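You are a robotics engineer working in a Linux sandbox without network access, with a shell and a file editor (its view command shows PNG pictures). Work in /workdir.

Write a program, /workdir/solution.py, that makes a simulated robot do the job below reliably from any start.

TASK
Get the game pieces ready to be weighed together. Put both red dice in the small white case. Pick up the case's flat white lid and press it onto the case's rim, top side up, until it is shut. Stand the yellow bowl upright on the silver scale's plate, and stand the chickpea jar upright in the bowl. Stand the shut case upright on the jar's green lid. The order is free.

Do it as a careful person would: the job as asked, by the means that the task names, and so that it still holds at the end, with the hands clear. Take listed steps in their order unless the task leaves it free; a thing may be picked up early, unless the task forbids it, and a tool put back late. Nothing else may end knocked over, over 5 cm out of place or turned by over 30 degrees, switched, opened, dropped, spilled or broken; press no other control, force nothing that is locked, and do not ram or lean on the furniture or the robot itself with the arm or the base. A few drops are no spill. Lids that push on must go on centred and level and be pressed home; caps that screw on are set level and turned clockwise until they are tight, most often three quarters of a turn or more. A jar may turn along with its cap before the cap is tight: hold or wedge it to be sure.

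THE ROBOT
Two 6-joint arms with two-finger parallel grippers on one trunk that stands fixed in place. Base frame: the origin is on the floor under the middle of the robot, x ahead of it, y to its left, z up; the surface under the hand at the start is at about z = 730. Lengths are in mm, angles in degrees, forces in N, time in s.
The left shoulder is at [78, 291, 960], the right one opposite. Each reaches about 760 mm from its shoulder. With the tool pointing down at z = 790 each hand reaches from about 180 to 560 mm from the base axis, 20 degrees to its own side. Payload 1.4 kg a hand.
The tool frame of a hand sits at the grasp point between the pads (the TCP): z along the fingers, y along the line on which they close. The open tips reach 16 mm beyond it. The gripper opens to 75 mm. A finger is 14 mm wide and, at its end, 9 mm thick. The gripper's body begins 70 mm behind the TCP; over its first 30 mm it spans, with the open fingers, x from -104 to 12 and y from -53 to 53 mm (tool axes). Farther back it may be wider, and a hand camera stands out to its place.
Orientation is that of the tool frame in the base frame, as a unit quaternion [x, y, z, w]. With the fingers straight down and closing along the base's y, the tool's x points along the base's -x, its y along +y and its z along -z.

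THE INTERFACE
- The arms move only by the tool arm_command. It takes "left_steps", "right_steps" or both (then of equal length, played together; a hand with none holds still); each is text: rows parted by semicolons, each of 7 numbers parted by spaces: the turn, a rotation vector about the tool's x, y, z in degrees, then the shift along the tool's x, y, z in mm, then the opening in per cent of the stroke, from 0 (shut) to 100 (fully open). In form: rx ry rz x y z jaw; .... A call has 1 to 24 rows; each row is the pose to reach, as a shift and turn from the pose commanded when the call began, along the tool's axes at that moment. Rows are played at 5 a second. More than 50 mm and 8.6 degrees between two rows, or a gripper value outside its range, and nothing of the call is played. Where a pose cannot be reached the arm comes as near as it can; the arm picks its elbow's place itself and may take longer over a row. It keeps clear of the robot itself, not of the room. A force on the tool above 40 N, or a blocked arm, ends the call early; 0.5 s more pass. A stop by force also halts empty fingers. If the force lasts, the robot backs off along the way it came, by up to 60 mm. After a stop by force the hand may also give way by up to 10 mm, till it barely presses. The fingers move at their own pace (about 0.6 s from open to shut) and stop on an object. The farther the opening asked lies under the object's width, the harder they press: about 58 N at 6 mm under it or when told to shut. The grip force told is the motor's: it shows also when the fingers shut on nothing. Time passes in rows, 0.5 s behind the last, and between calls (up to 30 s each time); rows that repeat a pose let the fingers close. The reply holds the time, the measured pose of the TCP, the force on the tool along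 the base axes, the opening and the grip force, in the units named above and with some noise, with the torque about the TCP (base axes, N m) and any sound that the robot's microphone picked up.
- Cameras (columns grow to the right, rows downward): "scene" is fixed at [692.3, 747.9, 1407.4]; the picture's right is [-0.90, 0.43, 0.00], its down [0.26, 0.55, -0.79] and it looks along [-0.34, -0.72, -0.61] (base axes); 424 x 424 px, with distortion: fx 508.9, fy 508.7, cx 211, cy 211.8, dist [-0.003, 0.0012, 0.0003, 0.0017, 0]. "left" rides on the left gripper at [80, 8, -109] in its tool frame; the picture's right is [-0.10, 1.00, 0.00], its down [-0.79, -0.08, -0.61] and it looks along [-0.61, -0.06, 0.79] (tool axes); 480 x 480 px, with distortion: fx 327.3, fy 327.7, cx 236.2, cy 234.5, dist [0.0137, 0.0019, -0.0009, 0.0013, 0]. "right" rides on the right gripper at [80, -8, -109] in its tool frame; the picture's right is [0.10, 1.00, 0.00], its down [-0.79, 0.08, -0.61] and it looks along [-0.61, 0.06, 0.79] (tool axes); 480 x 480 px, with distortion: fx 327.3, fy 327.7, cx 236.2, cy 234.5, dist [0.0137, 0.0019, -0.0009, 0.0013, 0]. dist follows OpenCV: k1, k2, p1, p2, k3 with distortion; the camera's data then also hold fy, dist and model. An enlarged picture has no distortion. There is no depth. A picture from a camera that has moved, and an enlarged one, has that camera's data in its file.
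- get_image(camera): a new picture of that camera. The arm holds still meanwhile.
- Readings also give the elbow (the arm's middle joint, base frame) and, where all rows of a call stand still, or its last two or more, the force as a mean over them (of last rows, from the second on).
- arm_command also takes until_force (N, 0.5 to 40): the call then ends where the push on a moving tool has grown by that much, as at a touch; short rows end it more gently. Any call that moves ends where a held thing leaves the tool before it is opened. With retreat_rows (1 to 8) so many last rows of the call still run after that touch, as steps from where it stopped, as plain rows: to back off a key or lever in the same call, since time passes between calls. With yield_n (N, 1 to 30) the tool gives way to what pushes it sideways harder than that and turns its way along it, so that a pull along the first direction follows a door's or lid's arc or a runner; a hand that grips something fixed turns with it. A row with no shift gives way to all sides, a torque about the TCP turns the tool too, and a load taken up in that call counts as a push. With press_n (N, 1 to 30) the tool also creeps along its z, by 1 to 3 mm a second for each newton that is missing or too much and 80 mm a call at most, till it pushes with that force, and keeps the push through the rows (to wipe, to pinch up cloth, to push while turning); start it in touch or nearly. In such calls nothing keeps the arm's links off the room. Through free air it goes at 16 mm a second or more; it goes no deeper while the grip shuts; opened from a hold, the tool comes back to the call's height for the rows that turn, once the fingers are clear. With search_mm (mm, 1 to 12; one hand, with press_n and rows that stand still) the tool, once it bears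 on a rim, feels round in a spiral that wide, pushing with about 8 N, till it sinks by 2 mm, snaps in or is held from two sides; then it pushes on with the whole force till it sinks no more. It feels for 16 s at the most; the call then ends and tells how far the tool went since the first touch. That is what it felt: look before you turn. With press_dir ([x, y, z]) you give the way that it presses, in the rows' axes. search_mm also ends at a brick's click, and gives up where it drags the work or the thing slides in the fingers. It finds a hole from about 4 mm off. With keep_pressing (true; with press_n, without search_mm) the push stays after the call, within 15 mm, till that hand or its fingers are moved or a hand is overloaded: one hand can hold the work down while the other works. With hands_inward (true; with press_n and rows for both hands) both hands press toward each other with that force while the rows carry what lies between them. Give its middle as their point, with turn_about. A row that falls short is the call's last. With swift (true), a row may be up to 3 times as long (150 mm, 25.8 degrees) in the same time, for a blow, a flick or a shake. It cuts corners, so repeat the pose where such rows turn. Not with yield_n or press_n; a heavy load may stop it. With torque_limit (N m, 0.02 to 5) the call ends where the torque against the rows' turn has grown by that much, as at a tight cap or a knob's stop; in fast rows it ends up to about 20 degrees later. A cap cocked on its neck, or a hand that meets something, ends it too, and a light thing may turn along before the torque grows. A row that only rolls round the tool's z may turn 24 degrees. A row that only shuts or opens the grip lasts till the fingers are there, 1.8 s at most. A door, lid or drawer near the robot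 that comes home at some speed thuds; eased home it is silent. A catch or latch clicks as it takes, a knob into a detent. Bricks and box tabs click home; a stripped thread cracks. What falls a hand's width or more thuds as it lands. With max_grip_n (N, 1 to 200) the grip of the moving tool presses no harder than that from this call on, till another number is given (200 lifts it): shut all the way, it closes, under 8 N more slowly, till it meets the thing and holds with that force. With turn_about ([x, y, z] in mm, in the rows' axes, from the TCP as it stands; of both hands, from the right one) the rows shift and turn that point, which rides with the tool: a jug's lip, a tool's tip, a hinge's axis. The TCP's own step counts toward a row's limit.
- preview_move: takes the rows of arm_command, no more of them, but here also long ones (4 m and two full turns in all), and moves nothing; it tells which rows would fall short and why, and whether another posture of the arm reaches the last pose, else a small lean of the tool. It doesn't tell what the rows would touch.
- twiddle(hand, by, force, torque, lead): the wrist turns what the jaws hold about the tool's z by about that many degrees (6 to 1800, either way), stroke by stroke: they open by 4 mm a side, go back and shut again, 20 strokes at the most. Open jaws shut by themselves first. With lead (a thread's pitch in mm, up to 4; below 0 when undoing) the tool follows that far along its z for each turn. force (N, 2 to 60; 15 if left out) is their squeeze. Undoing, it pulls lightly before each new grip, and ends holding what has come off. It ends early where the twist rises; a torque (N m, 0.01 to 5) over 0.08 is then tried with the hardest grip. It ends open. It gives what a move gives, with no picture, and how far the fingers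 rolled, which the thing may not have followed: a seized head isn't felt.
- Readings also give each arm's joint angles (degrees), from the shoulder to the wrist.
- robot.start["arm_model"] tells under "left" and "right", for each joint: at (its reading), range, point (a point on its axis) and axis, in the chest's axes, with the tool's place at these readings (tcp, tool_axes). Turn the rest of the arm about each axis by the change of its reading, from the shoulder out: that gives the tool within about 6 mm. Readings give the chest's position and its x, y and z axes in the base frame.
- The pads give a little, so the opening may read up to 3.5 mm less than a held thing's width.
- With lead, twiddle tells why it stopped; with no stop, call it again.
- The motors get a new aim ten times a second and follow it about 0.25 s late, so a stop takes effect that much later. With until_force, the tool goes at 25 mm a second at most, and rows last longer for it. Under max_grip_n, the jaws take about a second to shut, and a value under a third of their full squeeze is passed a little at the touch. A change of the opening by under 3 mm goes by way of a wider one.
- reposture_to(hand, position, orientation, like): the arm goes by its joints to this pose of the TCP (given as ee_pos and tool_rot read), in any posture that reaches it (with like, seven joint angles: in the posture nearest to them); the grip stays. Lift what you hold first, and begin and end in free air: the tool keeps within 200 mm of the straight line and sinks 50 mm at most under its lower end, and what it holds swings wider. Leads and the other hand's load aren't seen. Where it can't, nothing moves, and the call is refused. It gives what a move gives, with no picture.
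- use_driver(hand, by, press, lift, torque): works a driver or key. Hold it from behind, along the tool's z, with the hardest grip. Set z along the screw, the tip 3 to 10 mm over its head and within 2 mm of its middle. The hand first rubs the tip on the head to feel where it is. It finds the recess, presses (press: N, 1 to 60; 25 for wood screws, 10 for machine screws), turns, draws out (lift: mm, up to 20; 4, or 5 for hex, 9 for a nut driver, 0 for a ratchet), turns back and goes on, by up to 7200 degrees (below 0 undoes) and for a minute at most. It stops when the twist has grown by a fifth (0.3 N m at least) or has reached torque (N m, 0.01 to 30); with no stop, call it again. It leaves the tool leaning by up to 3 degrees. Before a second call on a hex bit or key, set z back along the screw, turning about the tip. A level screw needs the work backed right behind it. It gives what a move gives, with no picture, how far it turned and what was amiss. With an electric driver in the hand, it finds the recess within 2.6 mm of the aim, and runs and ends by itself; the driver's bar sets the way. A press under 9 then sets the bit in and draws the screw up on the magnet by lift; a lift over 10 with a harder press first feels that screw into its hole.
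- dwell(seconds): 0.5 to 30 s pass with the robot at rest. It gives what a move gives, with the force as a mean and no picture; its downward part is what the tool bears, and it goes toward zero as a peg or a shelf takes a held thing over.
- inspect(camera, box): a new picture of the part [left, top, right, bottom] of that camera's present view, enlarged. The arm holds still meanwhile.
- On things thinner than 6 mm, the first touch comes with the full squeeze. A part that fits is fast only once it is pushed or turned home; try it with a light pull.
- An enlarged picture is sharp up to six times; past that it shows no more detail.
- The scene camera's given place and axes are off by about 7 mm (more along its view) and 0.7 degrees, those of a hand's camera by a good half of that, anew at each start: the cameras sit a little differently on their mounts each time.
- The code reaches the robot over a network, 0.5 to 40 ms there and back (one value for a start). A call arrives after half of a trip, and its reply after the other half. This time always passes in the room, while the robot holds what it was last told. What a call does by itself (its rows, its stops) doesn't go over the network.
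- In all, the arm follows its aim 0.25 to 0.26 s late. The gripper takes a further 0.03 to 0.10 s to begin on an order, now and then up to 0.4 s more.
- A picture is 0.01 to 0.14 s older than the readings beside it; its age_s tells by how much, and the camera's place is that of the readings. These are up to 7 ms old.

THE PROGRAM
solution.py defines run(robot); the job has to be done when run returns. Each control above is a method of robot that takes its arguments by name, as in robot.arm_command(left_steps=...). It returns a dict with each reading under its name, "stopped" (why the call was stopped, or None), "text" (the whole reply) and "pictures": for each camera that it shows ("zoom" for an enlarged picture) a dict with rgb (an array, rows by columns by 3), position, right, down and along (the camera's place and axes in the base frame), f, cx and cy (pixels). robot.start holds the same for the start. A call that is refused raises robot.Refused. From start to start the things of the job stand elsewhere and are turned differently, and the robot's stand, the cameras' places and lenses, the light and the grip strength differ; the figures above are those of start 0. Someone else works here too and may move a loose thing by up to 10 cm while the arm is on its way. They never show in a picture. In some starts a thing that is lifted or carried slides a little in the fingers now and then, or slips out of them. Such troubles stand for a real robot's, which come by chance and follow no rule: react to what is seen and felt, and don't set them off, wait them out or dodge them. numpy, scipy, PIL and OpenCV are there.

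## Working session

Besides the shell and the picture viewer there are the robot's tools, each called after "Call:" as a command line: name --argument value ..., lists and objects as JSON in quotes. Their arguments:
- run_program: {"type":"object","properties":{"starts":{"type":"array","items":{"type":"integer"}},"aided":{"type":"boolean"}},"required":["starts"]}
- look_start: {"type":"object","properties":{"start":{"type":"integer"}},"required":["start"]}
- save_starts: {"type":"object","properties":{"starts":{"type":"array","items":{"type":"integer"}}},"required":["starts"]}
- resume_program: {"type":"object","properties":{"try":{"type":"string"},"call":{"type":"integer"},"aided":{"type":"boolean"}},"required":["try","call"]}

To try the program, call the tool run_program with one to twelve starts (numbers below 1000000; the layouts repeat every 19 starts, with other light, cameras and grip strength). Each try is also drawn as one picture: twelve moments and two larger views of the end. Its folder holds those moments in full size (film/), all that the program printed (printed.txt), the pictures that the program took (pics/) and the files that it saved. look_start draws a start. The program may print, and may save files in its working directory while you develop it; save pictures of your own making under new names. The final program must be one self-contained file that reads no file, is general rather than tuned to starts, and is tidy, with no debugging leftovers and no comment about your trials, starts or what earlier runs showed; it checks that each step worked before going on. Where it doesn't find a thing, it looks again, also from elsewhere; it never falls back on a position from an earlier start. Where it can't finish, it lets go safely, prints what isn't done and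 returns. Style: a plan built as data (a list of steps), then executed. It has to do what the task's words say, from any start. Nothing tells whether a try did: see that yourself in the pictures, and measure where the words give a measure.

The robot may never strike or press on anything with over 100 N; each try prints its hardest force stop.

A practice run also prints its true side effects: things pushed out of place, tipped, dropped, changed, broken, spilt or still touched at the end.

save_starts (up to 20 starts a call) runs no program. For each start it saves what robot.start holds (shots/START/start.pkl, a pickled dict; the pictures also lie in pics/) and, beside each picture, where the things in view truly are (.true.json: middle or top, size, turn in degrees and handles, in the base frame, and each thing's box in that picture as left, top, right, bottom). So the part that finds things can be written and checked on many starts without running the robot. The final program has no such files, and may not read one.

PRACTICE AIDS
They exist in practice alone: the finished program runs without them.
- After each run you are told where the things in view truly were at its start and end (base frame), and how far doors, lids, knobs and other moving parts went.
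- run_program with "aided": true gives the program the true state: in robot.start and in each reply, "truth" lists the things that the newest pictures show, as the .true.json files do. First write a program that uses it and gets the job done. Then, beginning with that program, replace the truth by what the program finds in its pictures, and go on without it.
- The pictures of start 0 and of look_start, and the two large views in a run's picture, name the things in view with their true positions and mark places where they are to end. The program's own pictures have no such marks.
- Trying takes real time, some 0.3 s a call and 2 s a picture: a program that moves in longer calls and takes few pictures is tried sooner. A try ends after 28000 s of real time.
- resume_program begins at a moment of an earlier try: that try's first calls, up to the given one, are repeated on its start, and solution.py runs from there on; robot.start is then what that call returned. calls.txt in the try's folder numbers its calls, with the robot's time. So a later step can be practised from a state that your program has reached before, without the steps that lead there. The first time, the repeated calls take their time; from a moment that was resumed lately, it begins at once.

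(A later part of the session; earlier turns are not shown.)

```bash
cd /workdir; sed -n 1,520p solution.py
```

```text
"""Put two dice in a case, shut it, and stack bowl, jar and case on a kitchen scale.

Lengths are in mm and angles in degrees; a pose is a 4 x 4 matrix in the base frame.
"""
import copy
import functools
import itertools
import re
from collections import defaultdict, namedtuple

import cv2
import numpy as np
from scipy.spatial import ConvexHull
from scipy.spatial.transform import Rotation

# ---------------------------------------------------------------- geometry

UP = np.array([0.0, 0.0, 1.0])
SIDES = {"left": 1, "right": -1}
TABLE = 730.0


def pose(rotation=None, place=(0, 0, 0)):
    result = np.eye(4)
    if rotation is not None:
        result[:3, :3] = rotation
    result[:3, 3] = place
    return result


def inverse(frame):
    return pose(frame[:3, :3].T, -frame[:3, :3].T @ frame[:3, 3])


def apply(frame, points):
    return np.asarray(points, float) @ frame[:3, :3].T + frame[:3, 3]


def turn(vector):
    return cv2.Rodrigues(np.radians(np.asarray(vector, float)))[0]


def unturn(rotation):
    return np.degrees(Rotation.from_matrix(rotation).as_rotvec())


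def nudged(frame, twist):
    """The frame shifted by twist[:3] and turned about its origin by twist[3:]."""
    return pose(turn(twist[3:]) @ frame[:3, :3], frame[:3, 3] + twist[:3])


def shifted(frame, shift):
    return pose(frame[:3, :3], frame[:3, 3] + shift)


def twist_between(start, end):
    return np.r_[end[:3, 3] - start[:3, 3], unturn(end[:3, :3] @ start[:3, :3].T)]


def lever(arm):
    """Carries a small twist from a point to another that lies `arm` away."""
    x, y, z = np.radians(arm)
    result = np.eye(6)
    result[:3, 3:] = [[0, z, -y], [-z, 0, x], [y, -x, 0]]
    return result


def both(rotation):
    return np.kron(np.eye(2), rotation)


def upright(place, yaw):
    return pose(turn(UP * yaw), place)


def heading(vector):
    return np.degrees(np.arctan2(vector[1], vector[0]))


def wrapped(angle, period=360):
    return (angle + period / 2) % period - period / 2


def tilt(frame):
    return np.degrees(np.arccos(np.clip(frame[2, 2], -1, 1)))


def lies(frame):
    return tilt(frame) > 60


def norm(vector):
    return float(np.linalg.norm(vector))


def tool_pose(place, azimuth, pitch):
    """Fingers closing level, pointing along `azimuth` and `pitch` below the horizon."""
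    return pose(turn(UP * azimuth) @ turn([0, 90 + pitch, 0]), place)


def ring(a, b, radius, z, x=0.0, y=0.0, steps=7):
    """A level rectangle with half sides a and b and rounded corners."""
    angle = np.radians((np.arange(4)[:, None] * 90 + np.linspace(0, 90, steps)).ravel())
    sx, sy = np.repeat([1, -1, -1, 1], steps), np.repeat([1, 1, -1, -1], steps)
    return np.c_[x + sx * (a - radius) + radius * np.cos(angle),
                 y + sy * (b - radius) + radius * np.sin(angle), np.full(4 * steps, float(z))]


def circle(radius, z, x=0.0, y=0.0, steps=48):
    angle = np.arange(steps) * 2 * np.pi / steps
    return np.c_[x + radius * np.cos(angle), y + radius * np.sin(angle), np.full(steps, float(z))]


def box(xs, ys, zs):
    return np.array([[x, y, z] for x in xs for y in ys for z in zs], float)


def skin(corners, spacing):
    """Points all over a body with eight corners, given in the order of `box`."""
    grid = corners.reshape(2, 2, 2, 3)
    for axis in range(3):
        first, last = np.take(grid, 0, axis), np.take(grid, 1, axis)
        grid = np.linspace(first, last, int(np.abs(last - first).max() // spacing) + 2, axis=axis)
    outside = np.ones(grid.shape[:3], bool)
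    outside[1:-1, 1:-1, 1:-1] = False
    return grid[outside]


def planes_of(*points):
    return np.unique(ConvexHull(np.vstack(points)).equations.round(4), axis=0)


def screened(planes, eye, points, shrink):
    """Which points a convex body, shrunk by some mm, hides from the eye."""
    near = planes[:, :3] @ eye + planes[:, 3] + shrink
    far = points @ planes[:, :3].T + planes[:, 3] + shrink
    with np.errstate(divide="ignore", invalid="ignore"):
        cut = near / (near - far)
    enters = np.where(near > 0, np.where(far < 0, cut, 2), 0).max(1)
    leaves = np.where((near <= 0) & (far > 0), cut, 1).min(1)
    return enters < leaves


# ---------------------------------------------------------------- shapes

# An edge to look for. kind: "solid" is the outline of the points' hull, "face" a loop on an
# upward face, "brow" the near half of such a loop and "line" an open line. sign: 1 where the
# colour is stronger inside, -1 where it is weaker, 0 where it may be either, 2 for a groove.
# contrast: how many times stronger than the faintest edges it is sure to be.
Edge = namedtuple("Edge", "kind points colour sign contrast", defaults=[1])
# period: the turn after which it looks the same; roughness: how many times less than usual a fit is trusted;
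# spacing: how far apart its edges show where they run side by side, so that a fit may settle one edge off.
Shape = namedtuple("Shape", "edges hulls radius height period roughness spacing", defaults=[1, 0])

CASE_HEIGHT, LID_HEIGHT, JAR_HEIGHT, BOWL_HEIGHT, SCALE_HEIGHT = 71.0, 9.5, 111.0, 56.0, 18.0
LID_SEAT = 65.0          # height of a shut lid's lower edge over the case's foot
BOWL_RADIUS, BOWL_FLOOR = 69.4, 7.0
JAR_RADIUS = 33.8
LYING = pose(turn([0, 90, 0]), [-JAR_HEIGHT / 2, 0, JAR_RADIUS])          # the jar on its side
PLATE_MIDDLE = np.array([0.0, 17.5, SCALE_HEIGHT])


def lid_edges(z):
    skirt = np.vstack([ring(27.1, 19.0, 10.4, z), ring(27.6, 19.5, 10.9, z + 1),
                       ring(27.6, 19.5, 10.9, z + 8), ring(27.3, 19.2, 10.4, z + 9.2)])
    return [Edge("solid", skirt, "grey", 0),
            Edge("brow", ring(27.6, 19.35, 10.4, z + LID_HEIGHT), "grey", 1),
            Edge("face", ring(20.35, 14.4, 8.3, z + 9.1), "grey", 2)]


def make_shapes():
    body = np.vstack([ring(22.1, 15.2, 8.2, 0), ring(23.1, 16.2, 9.2, 2), ring(23.1, 16.2, 9.2, 68)])
    collar = np.vstack([ring(24, 17, 9.5, 64.5), ring(24, 17, 9.5, CASE_HEIGHT - 0.3)])
    lid, shut = lid_edges(0), lid_edges(LID_SEAT)
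    plate = np.vstack([ring(85, 110, 20, 10.2), ring(85, 110, 20, 17), ring(84.3, 109.4, 19, 18)])
    bowl = np.vstack([circle(r, z, steps=72) for r, z in
                      ((BOWL_RADIUS, BOWL_HEIGHT), (64.5, 40), (59.9, 25), (45, 12), (28, 0))])
    cap = np.vstack([circle(27.5, 92.5), circle(28.6, 96), circle(28.6, 110), circle(28.2, JAR_HEIGHT)])
    glass = np.vstack([circle(30.8, 0), circle(JAR_RADIUS, 4), circle(JAR_RADIUS, 78)])
    die = np.vstack([box([-1, 1], [-1, 1], [-1, 1]) * (6.0 + 1.8 * axis) for axis in np.eye(3)]) + 8 * UP
    return {
        "case": Shape([Edge("face", ring(22, 15.45, 8.5, CASE_HEIGHT), "grey", -1, 5), Edge("solid", body, "grey", 0)],
                      [planes_of(body), planes_of(collar)], 27, CASE_HEIGHT, 180),
        "lid": Shape(lid, [planes_of(lid[0].points)], 32, LID_HEIGHT, 180, spacing=3.5),
        "shut case": Shape(shut + [Edge("solid", body, "grey", 0)],
                           [planes_of(body), planes_of(shut[0].points)], 32, LID_SEAT + LID_HEIGHT, 180),
        "scale": Shape([Edge("solid", plate, "grey", 0),
                        Edge("face", ring(30.1, 12.1, 0.5, 18, -0.8, -85.7, 2), "grey", 0),
                        Edge("face", circle(9.3, 20, 55.1, -86, 24), "grey", 0)],
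                       [planes_of(plate)], 132, SCALE_HEIGHT, 360, 2.5),
        "bowl": Shape([Edge("solid", bowl, "yellow", 1)], [planes_of(bowl[::3])], 70, BOWL_HEIGHT, 0),
        "jar": Shape([Edge("solid", cap, "green", 1), Edge("brow", circle(28.2, JAR_HEIGHT), "grey", 1),
                      Edge("solid", glass, "grey", 0)],
                     [planes_of(cap[::2]), planes_of(glass[::2], circle(28, 90, steps=24))], 34, JAR_HEIGHT, 0),
        "die": Shape([Edge("solid", die, "dark red", 1)], [planes_of(die)], 11, 16, 90),
    }


SHAPES = make_shapes()
# Under the hand that holds it, a thing's top may as well be darker than its side.
SHADED_SHAPES = {kind: shape._replace(edges=[edge._replace(sign=0) if edge.kind == "brow" else edge
                                             for edge in shape.edges]) for kind, shape in SHAPES.items()}

# The gripper in tool axes; a finger's y is counted from its pad.
FINGER_INNER = np.array([[-36, 0, -26], [-27, 0, -12], [-17, 0, 3], [-5, 0, 16], [3, 0, 17]], float)
FINGER_OUTER = np.array([[6, 2.2, 17], [6, 4, 6], [6, 7, -11], [6, 11, -23], [6, 17, -38]], float)
FINGER_CUTS = [[[7, 0, 17], [7, 3, 17], [-6, 0, 17], [-6, 3, 17]],
               [[7, 0, -11], [7, 7, -11], [-28, 0, -11], [-28, 6, -11]],
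               [[8, 0, -42], [8, 19, -42], [-62, 0, -42], [-62, 15, -42]],
               [[9, 0, -62], [9, 27, -62], [-96, 0, -54], [-96, 17, -54]]]
FINGER = [np.array(lower + upper, float) for lower, upper in zip(FINGER_CUTS, FINGER_CUTS[1:])]
PALM = box([-104, 13], [-56, 56], [-104, -63])
WRIST = box([-80, -10], [-35, 35], [-275, -104])
HAND_CAMERA = np.array([[x, y, z] for end in ([(20, -134), (20, -116)], [(110, -128), (94, -101)])
                        for y in (-22, 22) for x, z in end], float)
FINGER_HULLS = {sign: [planes_of(part * [1, sign, 1]) for part in FINGER] for sign in (-1, 1)}
PALM_HULL, WRIST_HULL, CAMERA_HULL = planes_of(PALM), planes_of(WRIST), planes_of(HAND_CAMERA)
LINK_HULL = planes_of(box([-38, 38], [-38, 38], [-30, 295]))
# The beam that carries the shoulders, and the parts of a hand that the robot keeps away from it.
BEAM_FRONT, BEAM_END, BEAM_BOTTOM, BEAM_TOP, BEAM_MARGIN = 160.0, 432.0, 790.0, 855.0, 12.0
BEAM_HULL = planes_of(box([-200, BEAM_FRONT], [-BEAM_END, BEAM_END], [BEAM_BOTTOM, BEAM_TOP]))
HAND_OUTLINE = np.vstack([skin(box([-90, 8], [-53, 53], [-107, -45]), 25), skin(WRIST, 40),
                          skin(box([30, 88], [-16, 16], [-130, -110]), 30), box([-8, 8], [-35, 35], [-15, 16])])


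def beam_gap(points):
    x, y, z = points.T
    outside = np.c_[x - BEAM_FRONT, np.abs(y) - BEAM_END, np.maximum(z - BEAM_TOP, BEAM_BOTTOM - z)]
    return (np.linalg.norm(np.maximum(outside, 0), axis=1) + np.minimum(outside.max(1), 0)).min()


def open_fingers(opening):
    """The outlines of both fingers as their own camera sees them, dark on a lighter ground."""
    line = np.vstack([FINGER_INNER, FINGER_OUTER]) + [0, opening / 2, 0]
    return Shape([Edge("line", line, "grey", -1), Edge("line", (line * [1, -1, 1])[::-1], "grey", -1)],
                 [], 50, 0, 0)


def hand_skin(opening):
    """Points on a hand, and the gap that each has to keep beyond the fingers' own."""
    fingers = np.vstack([skin(FINGER[0], 9), skin(FINGER[1], 13), skin(FINGER[2], 17)]) + [0, opening / 2, 0]
    body = np.vstack([skin(PALM, 26), skin(WRIST, 30), skin(HAND_CAMERA, 20)])
    points = np.vstack([fingers, fingers * [1, -1, 1], body])
    return points, np.clip((5 - points[:, 2]) / 8, 0, 10)


# ---------------------------------------------------------------- edges in pictures

# Points along one edge: on the thing, in the picture, and the outward normal there.
Trace = namedtuple("Trace", "edge points pixels normals")
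Screen = namedtuple("Screen", "frame planes shrink")
# quality: the share of the points that lie on an edge; clarity: how well the picture's gradient suits the outline.
Fit = namedtuple("Fit", "frame information quality clarity count share")
CELL = 60          # side of the squares, in pixels, in which a picture is searched


class Picture:
    def __init__(self, camera, data):
        self.camera, self.rgb, self.size = camera, data["rgb"], data["rgb"].shape[0]
        self.focus = np.array([data["f"], data.get("fy", data["f"])])
        self.centre = np.array([data["cx"], data["cy"]])
        self.lens = np.array(data.get("dist", np.zeros(5)))
        axes = np.column_stack([data["right"], data["down"], data["along"]])
        self.given = pose(Rotation.from_matrix(axes).as_matrix(), data["position"])
        self.cache = {}

    def project(self, points):
        flat = points[..., :2] / np.maximum(points[..., 2:], 5)
        if self.lens.any():
            k1, k2, p1, p2 = self.lens[:4]
            x, y = flat[..., 0], flat[..., 1]
            r = np.minimum(x * x + y * y, 2)
            gain = 1 + k1 * r + k2 * r * r
            flat = np.stack([x * gain + 2 * p1 * x * y + p2 * (r + 2 * x * x),
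                             y * gain + p1 * (r + 2 * y * y) + 2 * p2 * x * y], -1)
        return flat * self.focus + self.centre

    def rays(self, pixels):
        flat = (np.asarray(pixels, float) - self.centre) / self.focus
        return np.concatenate([flat, np.ones_like(flat[..., :1])], -1)

    def channel(self, colour, blur=0.8):
        if (colour, blur) not in self.cache:
            r, g, b = cv2.split(cv2.GaussianBlur(self.rgb.astype(np.float32), (0, 0), blur))
            total = r + g + b + 40
            if colour == "grey":
                image = np.sqrt(total / 100)
            elif colour == "dark red":
                image = self.channel("red", blur) - 0.3 * self.channel("grey", blur)
            else:
                excess = {"red": r - np.maximum(g, b), "yellow": np.minimum(r, g) - b,
                          "green": g - (r + b) / 2}[colour]
                image = 2 * excess / total
            self.cache[colour, blur] = image
        return self.cache[colour, blur]

    def slopes(self, colour, contrast, blur):
        """The colour's gradient, softly limited to length one, as two flat arrays."""
        if (colour, contrast, blur) not in self.cache:
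            image = self.channel(colour, blur)
            x, y = (cv2.Sobel(image, cv2.CV_32F, a, 1 - a) * (blur / 4) for a in (1, 0))
            size = np.hypot(x, y) + contrast * (0.025 if colour == "grey" else 0.06)
            x, y = x / size, y / size
            for part in (x, y):
                part[[0, -1]] = part[:, [0, -1]] = 0
            self.cache[colour, contrast, blur] = x.ravel(), y.ravel()
        return self.cache[colour, contrast, blur]

    def agreement(self, trace, pixels, blur):
        """How well the gradient at these pixels suits the trace's edge, from -1 to 1."""
        x, y = self.slopes(trace.edge.colour, trace.edge.contrast, blur)
        whole = np.clip(np.rint(pixels).astype(np.int32), 0, self.size - 1)
        at = whole[..., 1] * self.size + whole[..., 0]
        x, y, (nx, ny) = x[at], y[at], trace.normals.T.astype(np.float32)
        across = x * nx + y * ny
        across = -trace.edge.sign * across if abs(trace.edge.sign) == 1 else np.abs(across)
        return across - np.abs(x * ny - y * nx)

    def offsets(self, trace, reach, blur):
        """How far along each normal the nearest clear edge lies, and its weight."""
        span = int(np.ceil(reach)) + 1
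        steps = np.arange(-span - 3, span + 4, dtype=float)
        along = trace.normals[:, ::-1] * [1, -1]
        grid = trace.pixels[:, None] + steps[:, None] * trace.normals[:, None]
        image, value = self.channel(trace.edge.colour, blur), 0
        for side in (-1.5, 0, 1.5):
            where = (grid + side * along[:, None]).astype(np.float32)
            value = value + cv2.remap(image, where, None, cv2.INTER_LINEAR,
                                      borderMode=cv2.BORDER_REPLICATE) / 3
        if trace.edge.sign == 2:
            step = (value[:, :-6] + value[:, 6:]) / 2 - value[:, 3:-3]
        else:
            step = value[:, 2:-4] - value[:, 4:-2]
            step = step * trace.edge.sign if trace.edge.sign else np.abs(step)
        step = step / trace.edge.contrast
        steps, middle = steps[4:-4], step[:, 1:-1]
        peak = (middle >= step[:, :-2]) & (middle > step[:, 2:]) & (middle > 0.011)
        merit = np.where(peak, np.sqrt(np.abs(middle)) * np.exp(-0.8 * (steps / reach) ** 2), 0)
        rows, best = np.arange(len(merit)), merit.argmax(1)
        before, top, after = (step[rows, best + k] for k in range(3))
        found = merit.max(1) > 0
        fine = np.where(found, 0.5 * (before - after) / np.minimum(before - 2 * top + after, -1e-9), 0)
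        return steps[best] + fine, np.where(found, np.abs(top) / (np.abs(top) + 0.03), 0)


def traces_of(picture, shape, frame, screens=(), count=90, border=4):
    """The visible edges of a shape at a pose in the camera's axes, and their share of all."""
    eye, traces, total = inverse(frame)[:3, 3], [], 0
    screens = [(inverse(s.frame)[:3, 3], inverse(s.frame) @ frame, s) for s in screens]
    for edge in shape.edges:
        corners = edge.points
        seen = apply(frame, corners)
        level = edge.kind in ("face", "brow")
        if seen[:, 2].min() < 15 or level and eye[2] - corners[0, 2] < 0.15 * norm(eye - corners[0]):
            continue
        flat = picture.project(seen)
        a = cv2.convexHull(flat.astype(np.float32), returnPoints=False).ravel() \
            if edge.kind == "solid" else np.arange(len(corners))
        b = np.roll(a, -1)
        outward = np.sign((flat[a, 0] * flat[b, 1] - flat[b, 0] * flat[a, 1]).sum())
        if edge.kind == "line":
            a, b = a[:-1], b[:-1]
        run = flat[b] - flat[a]
        length = np.hypot(*run.T) + 1e-9
        ends = np.r_[0, np.cumsum(length)]
        number = int(np.clip(ends[-1] / 2.5, 8, count))
        spots = (np.arange(number) + 0.5) * ends[-1] / number
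        piece = np.searchsorted(ends, spots) - 1
        part = ((spots - ends[piece]) / length[piece])[:, None]
        a, b = a[piece], b[piece]
        points = corners[a] * (1 - part) + corners[b] * part
        pixels = picture.project(apply(frame, points))
        normals = outward * run[piece][:, ::-1] * [1, -1] / length[piece][:, None]
        keep = np.ones(number, bool)
        if edge.kind == "brow":
            side = (corners[b] - corners[a])[:, [1, 0]] * [1, -1]
            keep = (side * (eye - points)[:, :2]).sum(1) > 0.2 * norm(eye) * np.hypot(*side.T)
        elif edge.kind == "solid" and len(shape.hulls) > 1:
            beyond = points + 0.5 * (points - eye) * (edge.colour == "grey")
            for planes in shape.hulls:
                keep &= ~screened(planes, eye, beyond, 0.4)
        total += keep.sum()
        keep &= ((pixels > border) & (pixels < picture.size - 1 - border)).all(1)
        for screen_eye, into, screen in screens:
            if keep.any():
                keep &= ~screened(screen.planes, screen_eye, apply(into, points), screen.shrink)
        if keep.any():
            traces.append(Trace(edge, points[keep], pixels[keep], normals[keep]))
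    return traces, sum(len(t.points) for t in traces) / max(total, 1)


def shift_scores(picture, traces, shifts, blur):
    """The traces' mean agreement with the picture at each of some shifts."""
    traces = [t for t in traces if t.edge.sign != 2] or traces
    total = sum(picture.agreement(t, t.pixels + shifts[:, None], blur).sum(1) for t in traces)
    return total / sum(len(t.points) for t in traces)


def best_shift(picture, shape, frame, spread, screens):
    """Slides the outline over the part of the picture that `spread` allows; gives a twist."""
    middle = apply(frame, UP * shape.height / 2)
    depth, zoom = middle[2], picture.focus[0] / middle[2]
    moves = zoom * np.array([[1, 0, -middle[0] / depth], [0, 1, -middle[1] / depth]])
    moves = moves @ lever(middle - frame[:3, 3])[:3]
    window = moves @ spread @ moves.T + np.eye(2) * 0.5
    reach = np.minimum(3.5 * np.sqrt(np.diag(window)), 170)
    rest = spread - spread @ moves.T @ np.linalg.solve(window, moves @ spread)
    size = max(shape.radius, shape.height / 2) * zoom
    warp = size * np.sqrt(rest[2, 2] / depth ** 2 + np.radians(1) ** 2 * np.trace(rest[3:, 3:]) / 2)
    blur = min((1.0, 1.6, 2.5, 4.0), key=lambda b: abs(b - max(0.6 * warp, reach.max() / 40)))
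    traces = traces_of(picture, shape, frame, screens, 36, -reach.max() / 2)[0]
    if reach.max() < 3.5 or not traces:
        return np.zeros(6), reach.max()
    axes = [np.arange(-(r // blur), r // blur + 1) * blur for r in reach]
    shifts = np.stack(np.meshgrid(*axes), -1).reshape(-1, 2)
    strain = (shifts @ np.linalg.inv(window) * shifts).sum(1)
    shifts, strain = shifts[strain < 14], strain[strain < 14]
    shift = shifts[np.argmax(shift_scores(picture, traces, shifts, blur) - 0.008 * strain)]
    return spread @ moves.T @ np.linalg.solve(window, shift), min(max(2 * warp, 1.5 * blur), 18)


def fit_shape(picture, shape, frame, spread, screens=(), start=None):
    """Fits a shape to the picture's edges, near a pose in camera axes with covariance `spread`.

    It begins at the best shift of the outline, or else at the pose `start`.
    """
    twist, reach = best_shift(picture, shape, frame, spread, screens) if start is None \
        else (twist_between(frame, start), 6)
    prior = np.linalg.inv(spread + np.eye(6) * 1e-4)
    zoom = picture.focus[0] / frame[2, 3]
    noise, finest = np.hypot(0.4, 0.2 * zoom), max(2.0, 0.8 * zoom)
    stages = [r for r in (18, 12, 8, 8, 5.5, 5.5, 4, 3) if finest < r <= max(reach * 1.3, 4)]
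    for reach in stages + [finest] * 3:
        current = nudged(frame, twist)
        traces, share = traces_of(picture, shape, current, screens)
        if not traces:
            return None
        measured = [picture.offsets(t, reach, 0.8 if reach < 7 else 1.6) for t in traces]
        offset, weight = (np.concatenate(column) for column in zip(*measured))
        seen = apply(current, np.vstack([t.points for t in traces]))
        normal = np.vstack([t.normals for t in traces]) * picture.focus / seen[:, 2:]
        slope = np.c_[normal, -(normal * seen[:, :2]).sum(1) / seen[:, 2]]
        rows = np.c_[slope, np.radians(np.cross(seen - current[:3, 3], slope))]
        step = np.zeros(6)
        for _ in range(4):
            miss = offset - rows @ step
            trust = weight / (1 + (miss / (0.45 * reach)) ** 2) ** 2 / (3 * noise ** 2 + 0.1 * reach ** 2)
            information = rows.T @ (rows * trust[:, None])
            step = np.linalg.solve(information + prior, rows.T @ (trust * offset) - prior @ twist)
        twist = twist + step
    straight = np.concatenate([
        picture.agreement(t, t.pixels + t.normals * (o - 1.5 * (t.edge.sign == 2))[:, None], 1.0) > 0.03
        for t, (o, _) in zip(traces, measured)])
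    good = (weight > 0) & straight & (np.abs(miss) < 0.55 * finest)
    free = np.linalg.solve(information + 1e-3 * prior, rows.T @ (trust * miss))
    clarity = max(shift_scores(picture, traces, np.zeros((1, 2)), blur)[0] for blur in (1.0, 2.5))
    return Fit(nudged(frame, twist + free), information, good.mean(), clarity, int(good.sum()), share)


def ground(picture, camera, pixel, height):
    """Where a pixel's ray meets a level, if that is anywhere near the robot's reach."""
    ray = camera[:3, :3] @ picture.rays(pixel)
    if ray[2] > -0.15:
        return None
    place = camera[:3, 3] + ray * (height - camera[2, 3]) / ray[2]
    return place if place[0] > 0 and np.hypot(place[0] - 60, abs(place[1]) - 300) < 850 else None


def red_spots(picture, camera, height):
    """The places of red patches of a die's size on a level surface, the reddest first."""
    redness, found = picture.channel("red"), []
    count, labels, stats, middles = cv2.connectedComponentsWithStats(
        cv2.morphologyEx((redness > 0.2).astype(np.uint8), cv2.MORPH_CLOSE, np.ones((3, 3), np.uint8)))
    for label in range(1, count):
        place = ground(picture, camera, middles[label], height + 8)
        if place is not None:
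            side = 16 * picture.focus[0] / apply(inverse(camera), place)[2]
            peak = redness[labels == label].max()
            if 0.2 < stats[label, cv2.CC_STAT_AREA] / side ** 2 < 3 and peak > 0.3:
                found.append((peak, upright(place - 8 * UP, 0)))
    return [frame for _, frame in sorted(found, key=lambda f: -f[0])[:5]]


def likeliest(picture, shape, camera, height, posture, pixel):
    """Scans a shape's long edges over the cell round a pixel; gives the best score, its pixel and its yaw."""
    view, lying, rise = inverse(camera), lies(posture.frame), apply(posture.frame, UP * shape.height / 2)[2]
    middle, best = ground(picture, camera, pixel, height + rise), (0.0, pixel, 0)
    if middle is None:
        return best
    size = (shape.height / 2 if lying else shape.radius) * picture.focus[0] / apply(view, middle)[2]
    blur = 1.0 if size < 20 else 1.6 if size < 35 else 2.5 if size < 60 else 4.0
    span = np.arange(-CELL / 2, CELL / 2, max(blur, 1.5))
    shifts = np.stack(np.meshgrid(span, span), -1).reshape(-1, 2)
    long = shape._replace(edges=[edge for edge in shape.edges if np.ptp(edge.points, axis=0).max() > shape.radius])
    for yaw in range(0, 180 if lying or shape.period else 1, 15):
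        traces = traces_of(picture, long, view @ upright(middle - UP * rise, yaw) @ posture.frame, (), 28, -CELL)[0]
        if traces:
            scores = shift_scores(picture, traces, shifts, blur)
            best = max(best, (scores.max(), pixel + shifts[scores.argmax()], yaw), key=lambda b: b[0])
    return best


def candidates(picture, shape, camera, height, screens, posture):
    """The likeliest upright frames on a level, anywhere in a picture, that bear a shape in some posture."""
    view, rise = inverse(camera), apply(posture.frame, UP * shape.height / 2)[2]
    scan = functools.partial(likeliest, picture, shape, camera, height, posture)
    cells = itertools.product(range(CELL // 2, picture.size + CELL // 2, CELL), repeat=2)
    spots = sorted((scan(np.array(cell)) for cell in cells), key=lambda spot: -spot[0])[:14]
    spots += [scan(pixel) for _, pixel, _ in spots[:7]]
    fits, loose = [], both(view[:3, :3]) @ np.diag(np.maximum(posture.doubt, [6, 6, 4, 1, 1, 0]))
    for (score, pixel, yaw), flip in itertools.product(spots, range(0, shape.period or 1, 180)):
        middle = ground(picture, camera, pixel, height + rise)
        if score and middle is not None:
            frame = upright(middle - UP * rise, yaw + flip)
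            seen = view @ frame @ posture.frame
            fit = fit_shape(picture, shape, seen, loose @ loose.T, screens)
            if fit and fit.quality > 0.4 and traces_of(picture, shape, seen, screens)[1] > 0.4:
                fits.append((fit.quality, frame))
    result = []
    for _, frame in sorted(fits, key=lambda f: -f[0]):
```

Call:
run_program --starts '[300,301,302,303,304,305,306,307,308,309,310,311]'

```text
start 300: the program ran to its end; ended at 428 s after 356 calls; force stops 0; side effects: none; picture: runs/040_start300/film.png
truly, at the start (base frame, mm): dice middle [379.0, 20.0, 738.0], turned -128.0 degrees; small case middle [402.0, -32.0, 765.0], turned -120.0 degrees; dice middle [477.0, 54.0, 738.0], turned 9.0 degrees; bowl middle [472.0, -193.0, 758.0], turned -79.0 degrees; kitchen scale pan top [690.0, -27.0, 748.0], turned -135.0 degrees; chickpea jar middle [551.0, 292.0, 784.0], turned -26.0 degrees; chickpea jar lid middle [551.0, 292.0, 834.0], turned -26.0 degrees; small case lid middle [544.0, 148.0, 735.0], turned -135.0 degrees; kitchen scale tare button middle [578.0, 8.0, 749.0], slid to -0.0 (shut 0.0, open 2.0)
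truly, at the end (base frame, mm): small case middle [677.0, -26.0, 902.0], turned -156.0 degrees; bowl middle [679.0, -30.0, 776.0], turned -88.0 degrees; kitchen scale pan top [690.0, -27.0, 748.0], turned -135.0 degrees; chickpea jar middle [676.0, -29.0, 809.0], turned -54.0 degrees; chickpea jar lid middle [676.0, -29.0, 859.0], turned -54.0 degrees
truly, parts that move: kitchen scale tare button slides from 0 (shut) to 2 (open) mm: -0 at the start, -0 to -0 on the way, -0 at the end
put the first die in the case
put the second die in the case
press the lid onto the case
stand the bowl on the scale
stand the jar in the bowl
stand the case on the jar
the job is done

start 301: the program ran to its end; ended at 355 s after 290 calls; force stops 0; side effects: none; picture: runs/040_start301/film.png
truly, at the start (base frame, mm): dice middle [211.0, -37.0, 738.0], turned -32.0 degrees; small case middle [320.0, -84.0, 765.0], turned 56.0 degrees; dice middle [424.0, -69.0, 738.0], turned -119.0 degrees; bowl middle [463.0, -339.0, 758.0], turned -117.0 degrees; kitchen scale pan top [591.0, -126.0, 748.0], turned -135.0 degrees; chickpea jar middle [550.0, 153.0, 784.0], turned -124.0 degrees; chickpea jar lid middle [550.0, 153.0, 834.0], turned -124.0 degrees; small case lid middle [445.0, 50.0, 735.0], turned -135.0 degrees; kitchen scale tare button middle [479.0, -91.0, 749.0], slid to -0.0 (shut 0.0, open 2.0); kitchen scale middle [578.0, -113.0, 739.0], turned -135.0 degrees
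truly, at the end (base frame, mm): small case middle [597.0, -129.0, 902.0], turned 15.0 degrees; bowl middle [591.0, -126.0, 776.0], turned -114.0 degrees; kitchen scale pan top [591.0, -126.0, 748.0], turned -135.0 degrees; chickpea jar middle [594.0, -129.0, 809.0], turned -149.0 degrees; chickpea jar lid middle [594.0, -129.0, 859.0], turned -149.0 degrees
truly, parts that move: kitchen scale tare button slides from 0 (shut) to 2 (open) mm: -0 at the start, -0 to -0 on the way, -0 at the end
put the first die in the case
put the second die in the case
press the lid onto the case
stand the bowl on the scale
  trouble: the bowl is not where it was
stand the bowl on the scale
stand the jar in the bowl
stand the case on the jar
the job is done

start 302: the program ran to its end; ended at 414 s after 326 calls; force stops 0; side effects: none; picture: runs/040_start302/film.png
truly, at the start (base frame, mm): dice middle [397.0, -42.0, 738.0], turned -159.0 degrees; small case middle [364.0, 37.0, 765.0], turned 122.0 degrees; dice middle [416.0, 195.0, 738.0], turned 170.0 degrees; bowl middle [368.0, -243.0, 758.0], turned 15.0 degrees; kitchen scale pan top [658.0, -59.0, 748.0], turned -135.0 degrees; chickpea jar middle [620.0, 268.0, 784.0], turned -39.0 degrees; chickpea jar lid middle [620.0, 268.0, 834.0], turned -39.0 degrees; small case lid middle [512.0, 116.0, 735.0], turned -135.0 degrees; kitchen scale tare button middle [545.0, -25.0, 749.0], slid to -0.0 (shut 0.0, open 2.0)
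truly, at the end (base frame, mm): small case middle [656.0, -58.0, 902.0], turned 17.0 degrees; bowl middle [657.0, -59.0, 776.0], turned 3.0 degrees; kitchen scale pan top [658.0, -59.0, 748.0], turned -135.0 degrees; chickpea jar middle [659.0, -57.0, 809.0], turned -73.0 degrees; chickpea jar lid middle [659.0, -57.0, 859.0], turned -73.0 degrees
truly, parts that move: kitchen scale tare button slides from 0 (shut) to 2 (open) mm: -0 at the start, -0 to -0 on the way, -0 at the end
put the first die in the case
put the second die in the case
press the lid onto the case
stand the bowl on the scale
stand the jar in the bowl
stand the case on the jar
the job is done

start 303: the program ran to its end; ended at 425 s after 337 calls; force stops 0; side effects: none; picture: runs/040_start303/film.png
truly, at the start (base frame, mm): dice middle [383.0, 57.0, 738.0], turned -177.0 degrees; small case middle [418.0, -2.0, 765.0], turned 14.0 degrees; dice middle [537.0, 180.0, 738.0], turned 132.0 degrees; bowl middle [580.0, -249.0, 758.0], turned -112.0 degrees; kitchen scale pan top [736.0, -51.0, 748.0], turned -135.0 degrees; chickpea jar middle [778.0, 279.0, 784.0], turned 139.0 degrees; chickpea jar lid middle [778.0, 279.0, 834.0], turned 139.0 degrees; small case lid middle [590.0, 124.0, 735.0], turned -135.0 degrees; kitchen scale tare button middle [624.0, -17.0, 749.0], slid to -0.0 (shut 0.0, open 2.0)
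truly, at the end (base frame, mm): small case middle [715.0, -61.0, 902.0], turned 27.0 degrees; bowl middle [710.0, -61.0, 776.0], turned -78.0 degrees; chickpea jar middle [713.0, -62.0, 809.0], turned 109.0 degrees; chickpea jar lid middle [713.0, -62.0, 859.0], turned 109.0 degrees
truly, parts that move: kitchen scale tare button slides from 0 (shut) to 2 (open) mm: -0 at the start, -0 to -0 on the way, -0 at the end
put the first die in the case
put the second die in the case
press the lid onto the case
  trouble: the lid needed another grip
press the lid onto the case
stand the bowl on the scale
stand the jar in the bowl
stand the case on the jar
the job is done

start 304: the program ran to its end; ended at 394 s after 310 calls; force stops 0; side effects: none; picture: runs/040_start304/film.png
truly, at the start (base frame, mm): dice middle [227.0, 29.0, 738.0], turned -3.0 degrees; small case middle [392.0, -15.0, 765.0], turned 104.0 degrees; dice middle [419.0, 227.0, 738.0], turned 85.0 degrees; bowl middle [511.0, -261.0, 758.0], turned -19.0 degrees; kitchen scale pan top [648.0, -68.0, 748.0], turned -135.0 degrees; chickpea jar middle [631.0, 216.0, 784.0], turned -16.0 degrees; chickpea jar lid middle [631.0, 216.0, 834.0], turned -16.0 degrees; small case lid middle [503.0, 107.0, 735.0], turned -135.0 degrees; kitchen scale tare button middle [536.0, -34.0, 749.0], slid to -0.0 (shut 0.0, open 2.0); kitchen scale middle [636.0, -56.0, 739.0], turned -135.0 degrees
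truly, at the end (base frame, mm): small case middle [658.0, -68.0, 902.0], turned 14.0 degrees; bowl middle [651.0, -66.0, 776.0], turned 67.0 degrees; kitchen scale pan top [648.0, -68.0, 748.0], turned -135.0 degrees; chickpea jar middle [654.0, -69.0, 809.0], turned -40.0 degrees; chickpea jar lid middle [654.0, -69.0, 859.0], turned -40.0 degrees
truly, parts that move: kitchen scale tare button slides from 0 (shut) to 2 (open) mm: -0 at the start, -0 to -0 on the way, -0 at the end
put the first die in the case
put the second die in the case
press the lid onto the case
stand the bowl on the scale
stand the jar in the bowl
stand the case on the jar
the job is done

start 305: the program ran to its end; ended at 365 s after 289 calls; force stops 0; side effects: none; picture: runs/040_start305/film.png
truly, at the start (base frame, mm): dice middle [447.0, -85.0, 738.0], turned 146.0 degrees; small case middle [416.0, -215.0, 765.0], turned 162.0 degrees; dice middle [479.0, -16.0, 738.0], turned -151.0 degrees; bowl middle [550.0, -281.0, 758.0], turned 25.0 degrees; kitchen scale pan top [647.0, -21.0, 748.0], turned -90.0 degrees; chickpea jar middle [418.0, 277.0, 784.0], turned 75.0 degrees; chickpea jar lid middle [418.0, 277.0, 834.0], turned 75.0 degrees; small case lid middle [420.0, 0.0, 735.0], turned -90.0 degrees; kitchen scale tare button middle [543.0, -76.0, 749.0], slid to -0.0 (shut 0.0, open 2.0); kitchen scale middle [629.0, -21.0, 739.0], turned -90.0 degrees
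truly, at the end (base frame, mm): small case middle [656.0, -19.0, 902.0], turned -159.0 degrees; bowl middle [649.0, -21.0, 776.0], turned 22.0 degrees; chickpea jar middle [652.0, -22.0, 809.0], turned 22.0 degrees; chickpea jar lid middle [652.0, -22.0, 859.0], turned 22.0 degrees
truly, parts that move: kitchen scale tare button slides from 0 (shut) to 2 (open) mm: -0 at the start, -0 to -0 on the way, -0 at the end
put the first die in the case
put the second die in the case
press the lid onto the case
stand the bowl on the scale
stand the jar in the bowl
stand the case on the jar
the job is done

start 306: the program ran to its end; ended at 414 s after 342 calls; force stops 0; side effects: none; picture: runs/040_start306/film.png
truly, at the start (base frame, mm): dice middle [378.0, -119.0, 738.0], turned 159.0 degrees; small case middle [324.0, -57.0, 765.0], turned 17.0 degrees; dice middle [279.0, 55.0, 738.0], turned 111.0 degrees; bowl middle [453.0, -367.0, 758.0], turned 41.0 degrees; kitchen scale pan top [572.0, -145.0, 748.0], turned -135.0 degrees; chickpea jar middle [462.0, 138.0, 784.0], turned 108.0 degrees; chickpea jar lid middle [462.0, 138.0, 834.0], turned 108.0 degrees; kitchen scale tare button middle [460.0, -110.0, 749.0], slid to -0.0 (shut 0.0, open 2.0); small case lid middle [426.0, 30.0, 735.0], turned -135.0 degrees; kitchen scale middle [559.0, -132.0, 739.0], turned -135.0 degrees
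truly, at the end (base frame, mm): small case middle [575.0, -146.0, 902.0], turned 15.0 degrees; bowl middle [571.0, -143.0, 776.0], turned 19.0 degrees; kitchen scale pan top [572.0, -145.0, 748.0], turned -135.0 degrees; chickpea jar middle [574.0, -144.0, 809.0], turned 83.0 degrees; chickpea jar lid middle [574.0, -144.0, 859.0], turned 83.0 degrees; small case lid middle [575.0, -146.0, 937.0], turned -165.0 degrees; kitchen scale tare button middle [460.0, -110.0, 749.0], slid to -0.0 (shut 0.0, open 2.0)
truly, parts that move: kitchen scale tare button slides from 0 (shut) to 2 (open) mm: -0 at the start, -0 to -0 on the way, -0 at the end
put the first die in the case
put the second die in the case
press the lid onto the case
  trouble: the lid needed another grip
press the lid onto the case
stand the bowl on the scale
stand the jar in the bowl
stand the case on the jar
the job is done

start 307: the program ran to its end; ended at 361 s after 290 calls; force stops 0; side effects: none; picture: runs/040_start307/film.png
truly, at the start (base frame, mm): dice middle [430.0, -49.0, 738.0], turned -94.0 degrees; small case middle [387.0, -28.0, 765.0], turned 31.0 degrees; dice middle [542.0, 229.0, 738.0], turned -114.0 degrees; bowl middle [528.0, -289.0, 758.0], turned -14.0 degrees; kitchen scale pan top [680.0, -37.0, 748.0], turned -135.0 degrees; chickpea jar middle [759.0, 219.0, 784.0], turned 116.0 degrees; chickpea jar lid middle [759.0, 219.0, 834.0], turned 116.0 degrees; small case lid middle [535.0, 139.0, 735.0], turned -135.0 degrees; kitchen scale tare button middle [568.0, -2.0, 749.0], slid to -0.0 (shut 0.0, open 2.0)
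truly, at the end (base frame, mm): small case middle [679.0, -35.0, 902.0], turned 24.0 degrees; bowl middle [675.0, -36.0, 776.0], turned -11.0 degrees; kitchen scale pan top [680.0, -37.0, 748.0], turned -135.0 degrees; chickpea jar middle [677.0, -37.0, 809.0], turned 98.0 degrees; chickpea jar lid middle [677.0, -37.0, 859.0], turned 98.0 degrees
truly, parts that move: kitchen scale tare button slides from 0 (shut) to 2 (open) mm: -0 at the start, -0 to -0 on the way, -0 at the end
put the first die in the case
put the second die in the case
press the lid onto the case
stand the bowl on the scale
stand the jar in the bowl
stand the case on the jar
the job is done

start 308: the program ran to its end; ended at 354 s after 289 calls; force stops 0; side effects: none; picture: runs/040_start308/film.png
truly, at the start (base frame, mm): dice middle [317.0, -65.0, 738.0], turned 2.0 degrees; small case middle [418.0, -25.0, 765.0], turned 76.0 degrees; dice middle [284.0, -26.0, 738.0], turned -169.0 degrees; bowl middle [448.0, -190.0, 758.0], turned -21.0 degrees; kitchen scale pan top [629.0, -88.0, 748.0], turned -135.0 degrees; chickpea jar middle [664.0, 285.0, 784.0], turned -85.0 degrees; chickpea jar lid middle [664.0, 285.0, 834.0], turned -85.0 degrees; small case lid middle [484.0, 88.0, 735.0], turned -135.0 degrees; kitchen scale tare button middle [517.0, -53.0, 749.0], slid to -0.0 (shut 0.0, open 2.0); kitchen scale middle [617.0, -75.0, 739.0], turned -135.0 degrees
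truly, at the end (base frame, mm): small case middle [634.0, -87.0, 902.0], turned 26.0 degrees; bowl middle [629.0, -85.0, 776.0], turned 37.0 degrees; kitchen scale pan top [629.0, -88.0, 748.0], turned -135.0 degrees; chickpea jar middle [633.0, -87.0, 809.0], turned -113.0 degrees; chickpea jar lid middle [633.0, -87.0, 859.0], turned -113.0 degrees
truly, parts that move: kitchen scale tare button slides from 0 (shut) to 2 (open) mm: -0 at the start, -0 to -0 on the way, -0 at the end
put the first die in the case
put the second die in the case
press the lid onto the case
stand the bowl on the scale
stand the jar in the bowl
stand the case on the jar
the job is done

start 309: the program ran to its end; ended at 635 s after 403 calls; force stops 0; side effects: bowl tipped; bowl on the floor; bowl was dropped, not set down; picture: runs/040_start309/film.png
truly, at the start (base frame, mm): dice middle [422.0, -190.0, 738.0], turned 121.0 degrees; small case middle [509.0, -198.0, 765.0], turned 179.0 degrees; dice middle [303.0, -24.0, 738.0], turned 161.0 degrees; bowl middle [627.0, -306.0, 758.0], turned 179.0 degrees; kitchen scale pan top [657.0, -15.0, 748.0], turned -90.0 degrees; chickpea jar middle [525.0, 255.0, 784.0], turned 5.0 degrees; chickpea jar lid middle [525.0, 255.0, 834.0], turned 5.0 degrees; small case lid middle [430.0, 6.0, 735.0], turned -90.0 degrees; kitchen scale tare button middle [553.0, -70.0, 749.0], slid to -0.0 (shut 0.0, open 2.0)
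truly, at the end (base frame, mm): small case middle [508.0, -198.0, 765.0], turned 179.0 degrees; kitchen scale pan top [657.0, -15.0, 748.0], turned -90.0 degrees; chickpea jar middle [525.0, 255.0, 784.0], turned 5.0 degrees; chickpea jar lid middle [525.0, 255.0, 834.0], turned 5.0 degrees; small case lid middle [508.0, -198.0, 800.0], turned 179.0 degrees
truly, parts that move: kitchen scale tare button slides from 0 (shut) to 2 (open) mm: -0 at the start, -0 to -0 on the way, -0 at the end
put the first die in the case
put the second die in the case
  trouble: the die 2 is not where it was
put the second die in the case
press the lid onto the case
stand the bowl on the scale
  trouble: the bowl needed another grip
stand the bowl on the scale
  trouble: the bowl is not where it was
  trouble: can't find the bowl
stand the bowl on the scale
  trouble: can't find the bowl
not done: stand the bowl on the scale; stand the jar in the bowl; stand the case on the jar

start 310: the program ran to its end; ended at 438 s after 382 calls; force stops 0; side effects: none; picture: runs/040_start310/film.png
truly, at the start (base frame, mm): dice middle [190.0, -87.0, 738.0], turned -42.0 degrees; small case middle [389.0, 81.0, 765.0], turned -140.0 degrees; dice middle [399.0, 11.0, 738.0], turned 19.0 degrees; bowl middle [372.0, -330.0, 758.0], turned 151.0 degrees; kitchen scale pan top [598.0, -132.0, 748.0], turned -135.0 degrees; chickpea jar middle [547.0, 154.0, 784.0], turned 177.0 degrees; chickpea jar lid middle [547.0, 154.0, 834.0], turned 177.0 degrees; kitchen scale tare button middle [485.0, -98.0, 749.0], slid to -0.0 (shut 0.0, open 2.0); small case lid middle [452.0, 43.0, 735.0], turned -135.0 degrees; kitchen scale middle [585.0, -120.0, 739.0],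 turned -135.0 degrees
truly, at the end (base frame, mm): small case middle [601.0, -128.0, 902.0], turned -167.0 degrees; bowl middle [595.0, -130.0, 776.0], turned -150.0 degrees; kitchen scale pan top [598.0, -132.0, 748.0], turned -135.0 degrees; chickpea jar middle [598.0, -129.0, 809.0], turned 152.0 degrees; chickpea jar lid middle [598.0, -129.0, 859.0], turned 152.0 degrees
truly, parts that move: kitchen scale tare button slides from 0 (shut) to 2 (open) mm: -0 at the start, -0 to -0 on the way, -0 at the end
put the first die in the case
put the second die in the case
press the lid onto the case
  trouble: the lid needed another grip
press the lid onto the case
stand the bowl on the scale
stand the jar in the bowl
stand the case on the jar
the job is done

start 311: the program ran to its end; ended at 366 s after 287 calls; force stops 0; side effects: none; picture: runs/040_start311/film.png
truly, at the start (base frame, mm): dice middle [215.0, -120.0, 738.0], turned -105.0 degrees; small case middle [346.0, -30.0, 765.0], turned 20.0 degrees; dice middle [373.0, 45.0, 738.0], turned -160.0 degrees; bowl middle [383.0, -261.0, 758.0], turned 111.0 degrees; kitchen scale pan top [567.0, -102.0, 748.0], turned -135.0 degrees; chickpea jar middle [632.0, 84.0, 784.0], turned -111.0 degrees; chickpea jar lid middle [632.0, 84.0, 834.0], turned -111.0 degrees; kitchen scale tare button middle [455.0, -67.0, 749.0], slid to -0.0 (shut 0.0, open 2.0); small case lid middle [421.0, 74.0, 735.0], turned -135.0 degrees; kitchen scale middle [554.0, -89.0, 739.0], turned -135.0 degrees
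truly, at the end (base frame, mm): small case middle [577.0, -100.0, 902.0], turned 17.0 degrees; bowl middle [571.0, -102.0, 776.0], turned 139.0 degrees; chickpea jar middle [574.0, -101.0, 809.0], turned -136.0 degrees; chickpea jar lid middle [574.0, -101.0, 859.0], turned -136.0 degrees
truly, parts that move: kitchen scale tare button slides from 0 (shut) to 2 (open) mm: -0 at the start, -0 to -0 on the way, -0 at the end
put the first die in the case
put the second die in the case
press the lid onto the case
stand the bowl on the scale
stand the jar in the bowl
stand the case on the jar
the job is done
```

View /workdir/runs/040_start309/film.png

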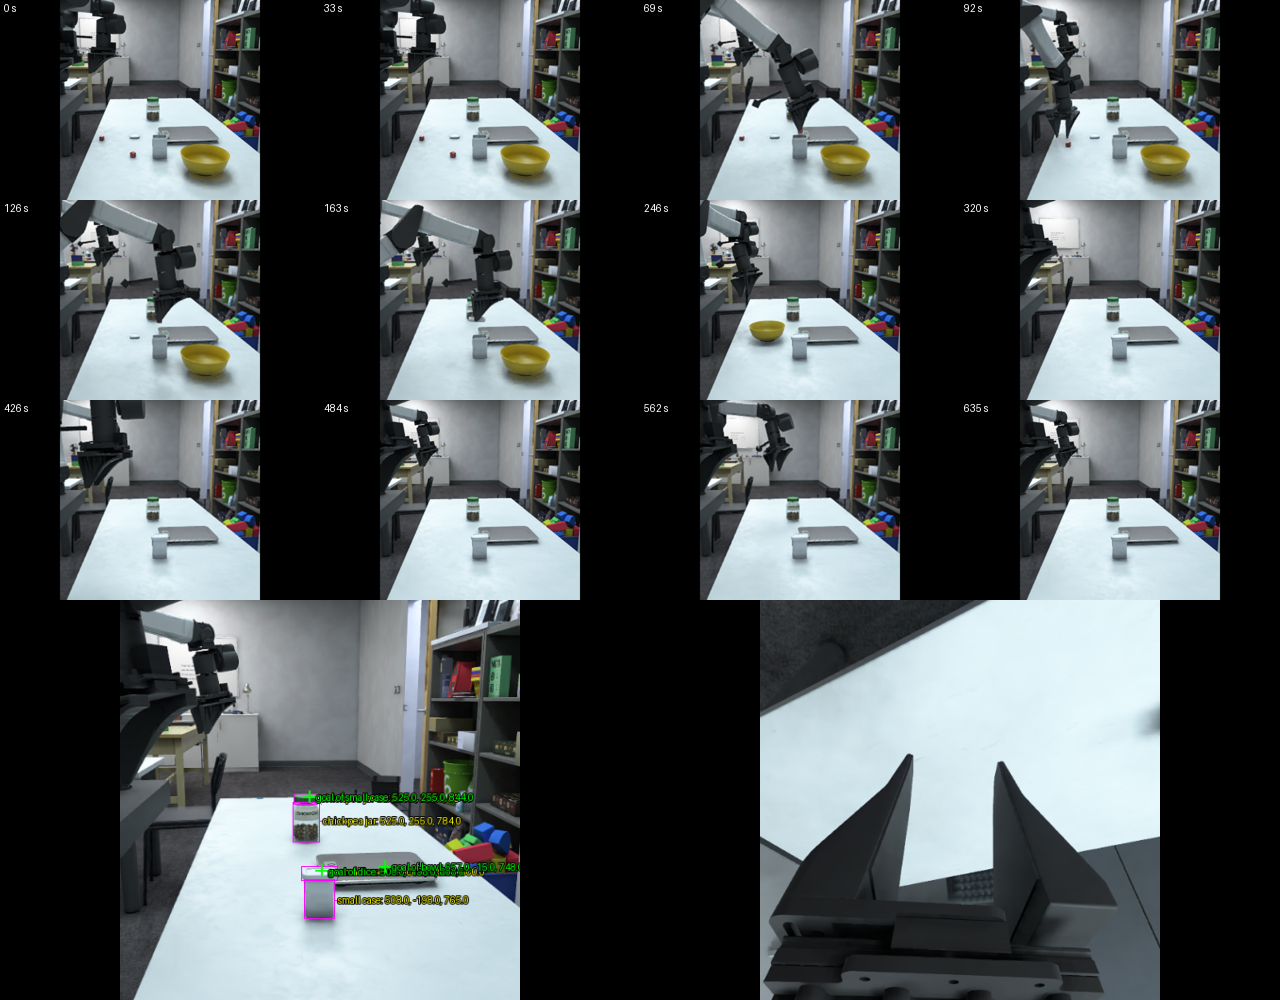

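```bash
cd /workdir; cp solution.py /tmp/solution_040.py; ls runs/040_start309; ls runs/040_start309/pics | wc -l; sed -n 190,330p runs/040_start309/calls.txt | cut -c1-200
```

```text
calls.txt
film
film.png
pics
printed.txt
solution.py
392
190 220.8 s arm_command
191 221.7 s arm_command
192 222.6 s arm_command
193 222.7 s inspect
194 222.8 s get_image
195 224.0 s arm_command
196 224.9 s arm_command
197 225.9 s arm_command
198 227.0 s arm_command
199 228.2 s arm_command
200 229.1 s arm_command
201 230.0 s arm_command
202 231.0 s arm_command
203 232.2 s arm_command
204 233.3 s arm_command
205 234.6 s arm_command
206 235.9 s arm_command
207 237.7 s arm_command
208 238.8 s arm_command
209 239.9 s arm_command
210 241.1 s arm_command
211 242.0 s arm_command
212 243.7 s arm_command
213 244.8 s arm_command
214 246.0 s arm_command
215 246.0 s get_image
216 249.1 s arm_command
217 252.9 s arm_command
218 254.2 s arm_command
219 258.1 s arm_command
220 258.1 s get_image
221 259.6 s arm_command
222 259.6 s get_image
223 260.8 s arm_command
224 261.8 s arm_command
225 263.7 s arm_command
226 264.9 s arm_command
227 265.8 s arm_command
228 266.8 s arm_command
229 268.2 s arm_command
230 270.0 s arm_command
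231 271.1 s arm_command
232 271.1 s get_image
233 277.4 s arm_command
234 279.1 s arm_command
235 279.1 s get_image
236 279.5 s inspect
237 279.8 s inspect
238 282.1 s arm_command
239 284.0 s arm_command
240 285.6 s arm_command
241 287.1 s arm_command
242 288.4 s arm_command
243 289.6 s arm_command
244 290.7 s arm_command
245 291.8 s arm_command
246 292.9 s arm_command
247 293.8 s arm_command
248 293.9 s inspect
249 294.2 s get_image
250 295.5 s arm_command
251 296.4 s arm_command
252 297.6 s arm_command
253 298.7 s arm_command
254 301.2 s arm_command
255 302.8 s arm_command
256 304.5 s arm_command
257 305.6 s arm_command
258 306.8 s arm_command
259 306.8 s get_image
260 307.0 s inspect
261 307.3 s inspect
262 308.9 s arm_command
263 308.9 s get_image
264 309.1 s inspect
265 310.4 s arm_command
266 311.3 s arm_command
267 313.1 s arm_command
268 314.4 s arm_command
269 314.4 s get_image
270 314.8 s get_image
271 315.0 s inspect
272 319.8 s get_image
273 320.1 s inspect
274 321.1 s inspect
275 321.2 s inspect
276 322.5 s inspect
277 322.7 s inspect
278 323.9 s inspect
279 324.1 s inspect
280 325.4 s inspect
281 325.7 s inspect
282 326.0 s inspect
283 326.2 s get_image
284 332.8 s arm_command
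285 334.8 s arm_command
286 335.9 s arm_command
287 335.9 s get_image
288 336.5 s inspect
289 338.2 s inspect
290 339.9 s inspect
291 341.5 s inspect
292 343.5 s inspect
293 343.8 s inspect
294 344.0 s inspect
295 346.8 s arm_command
296 346.8 s get_image
297 354.5 s inspect
298 354.9 s inspect
299 357.7 s arm_command
300 357.7 s get_image
301 368.6 s arm_command
302 368.6 s get_image
303 379.4 s arm_command
304 379.4 s get_image
305 389.9 s arm_command
306 389.9 s get_image
307 398.9 s arm_command
308 398.9 s get_image
309 403.4 s inspect
310 406.7 s inspect
311 410.5 s arm_command
312 413.1 s arm_command
313 413.1 s get_image
314 417.5 s inspect
315 417.9 s inspect
316 418.3 s inspect
317 422.4 s inspect
318 422.8 s inspect
319 423.2 s inspect
320 426.1 s arm_command
321 426.1 s get_image
322 435.3 s arm_command
323 435.3 s get_image
324 447.2 s arm_command
325 447.2 s get_image
326 454.3 s inspect
327 454.7 s inspect
328 457.9 s arm_command
329 457.9 s get_image
330 466.2 s arm_command
```

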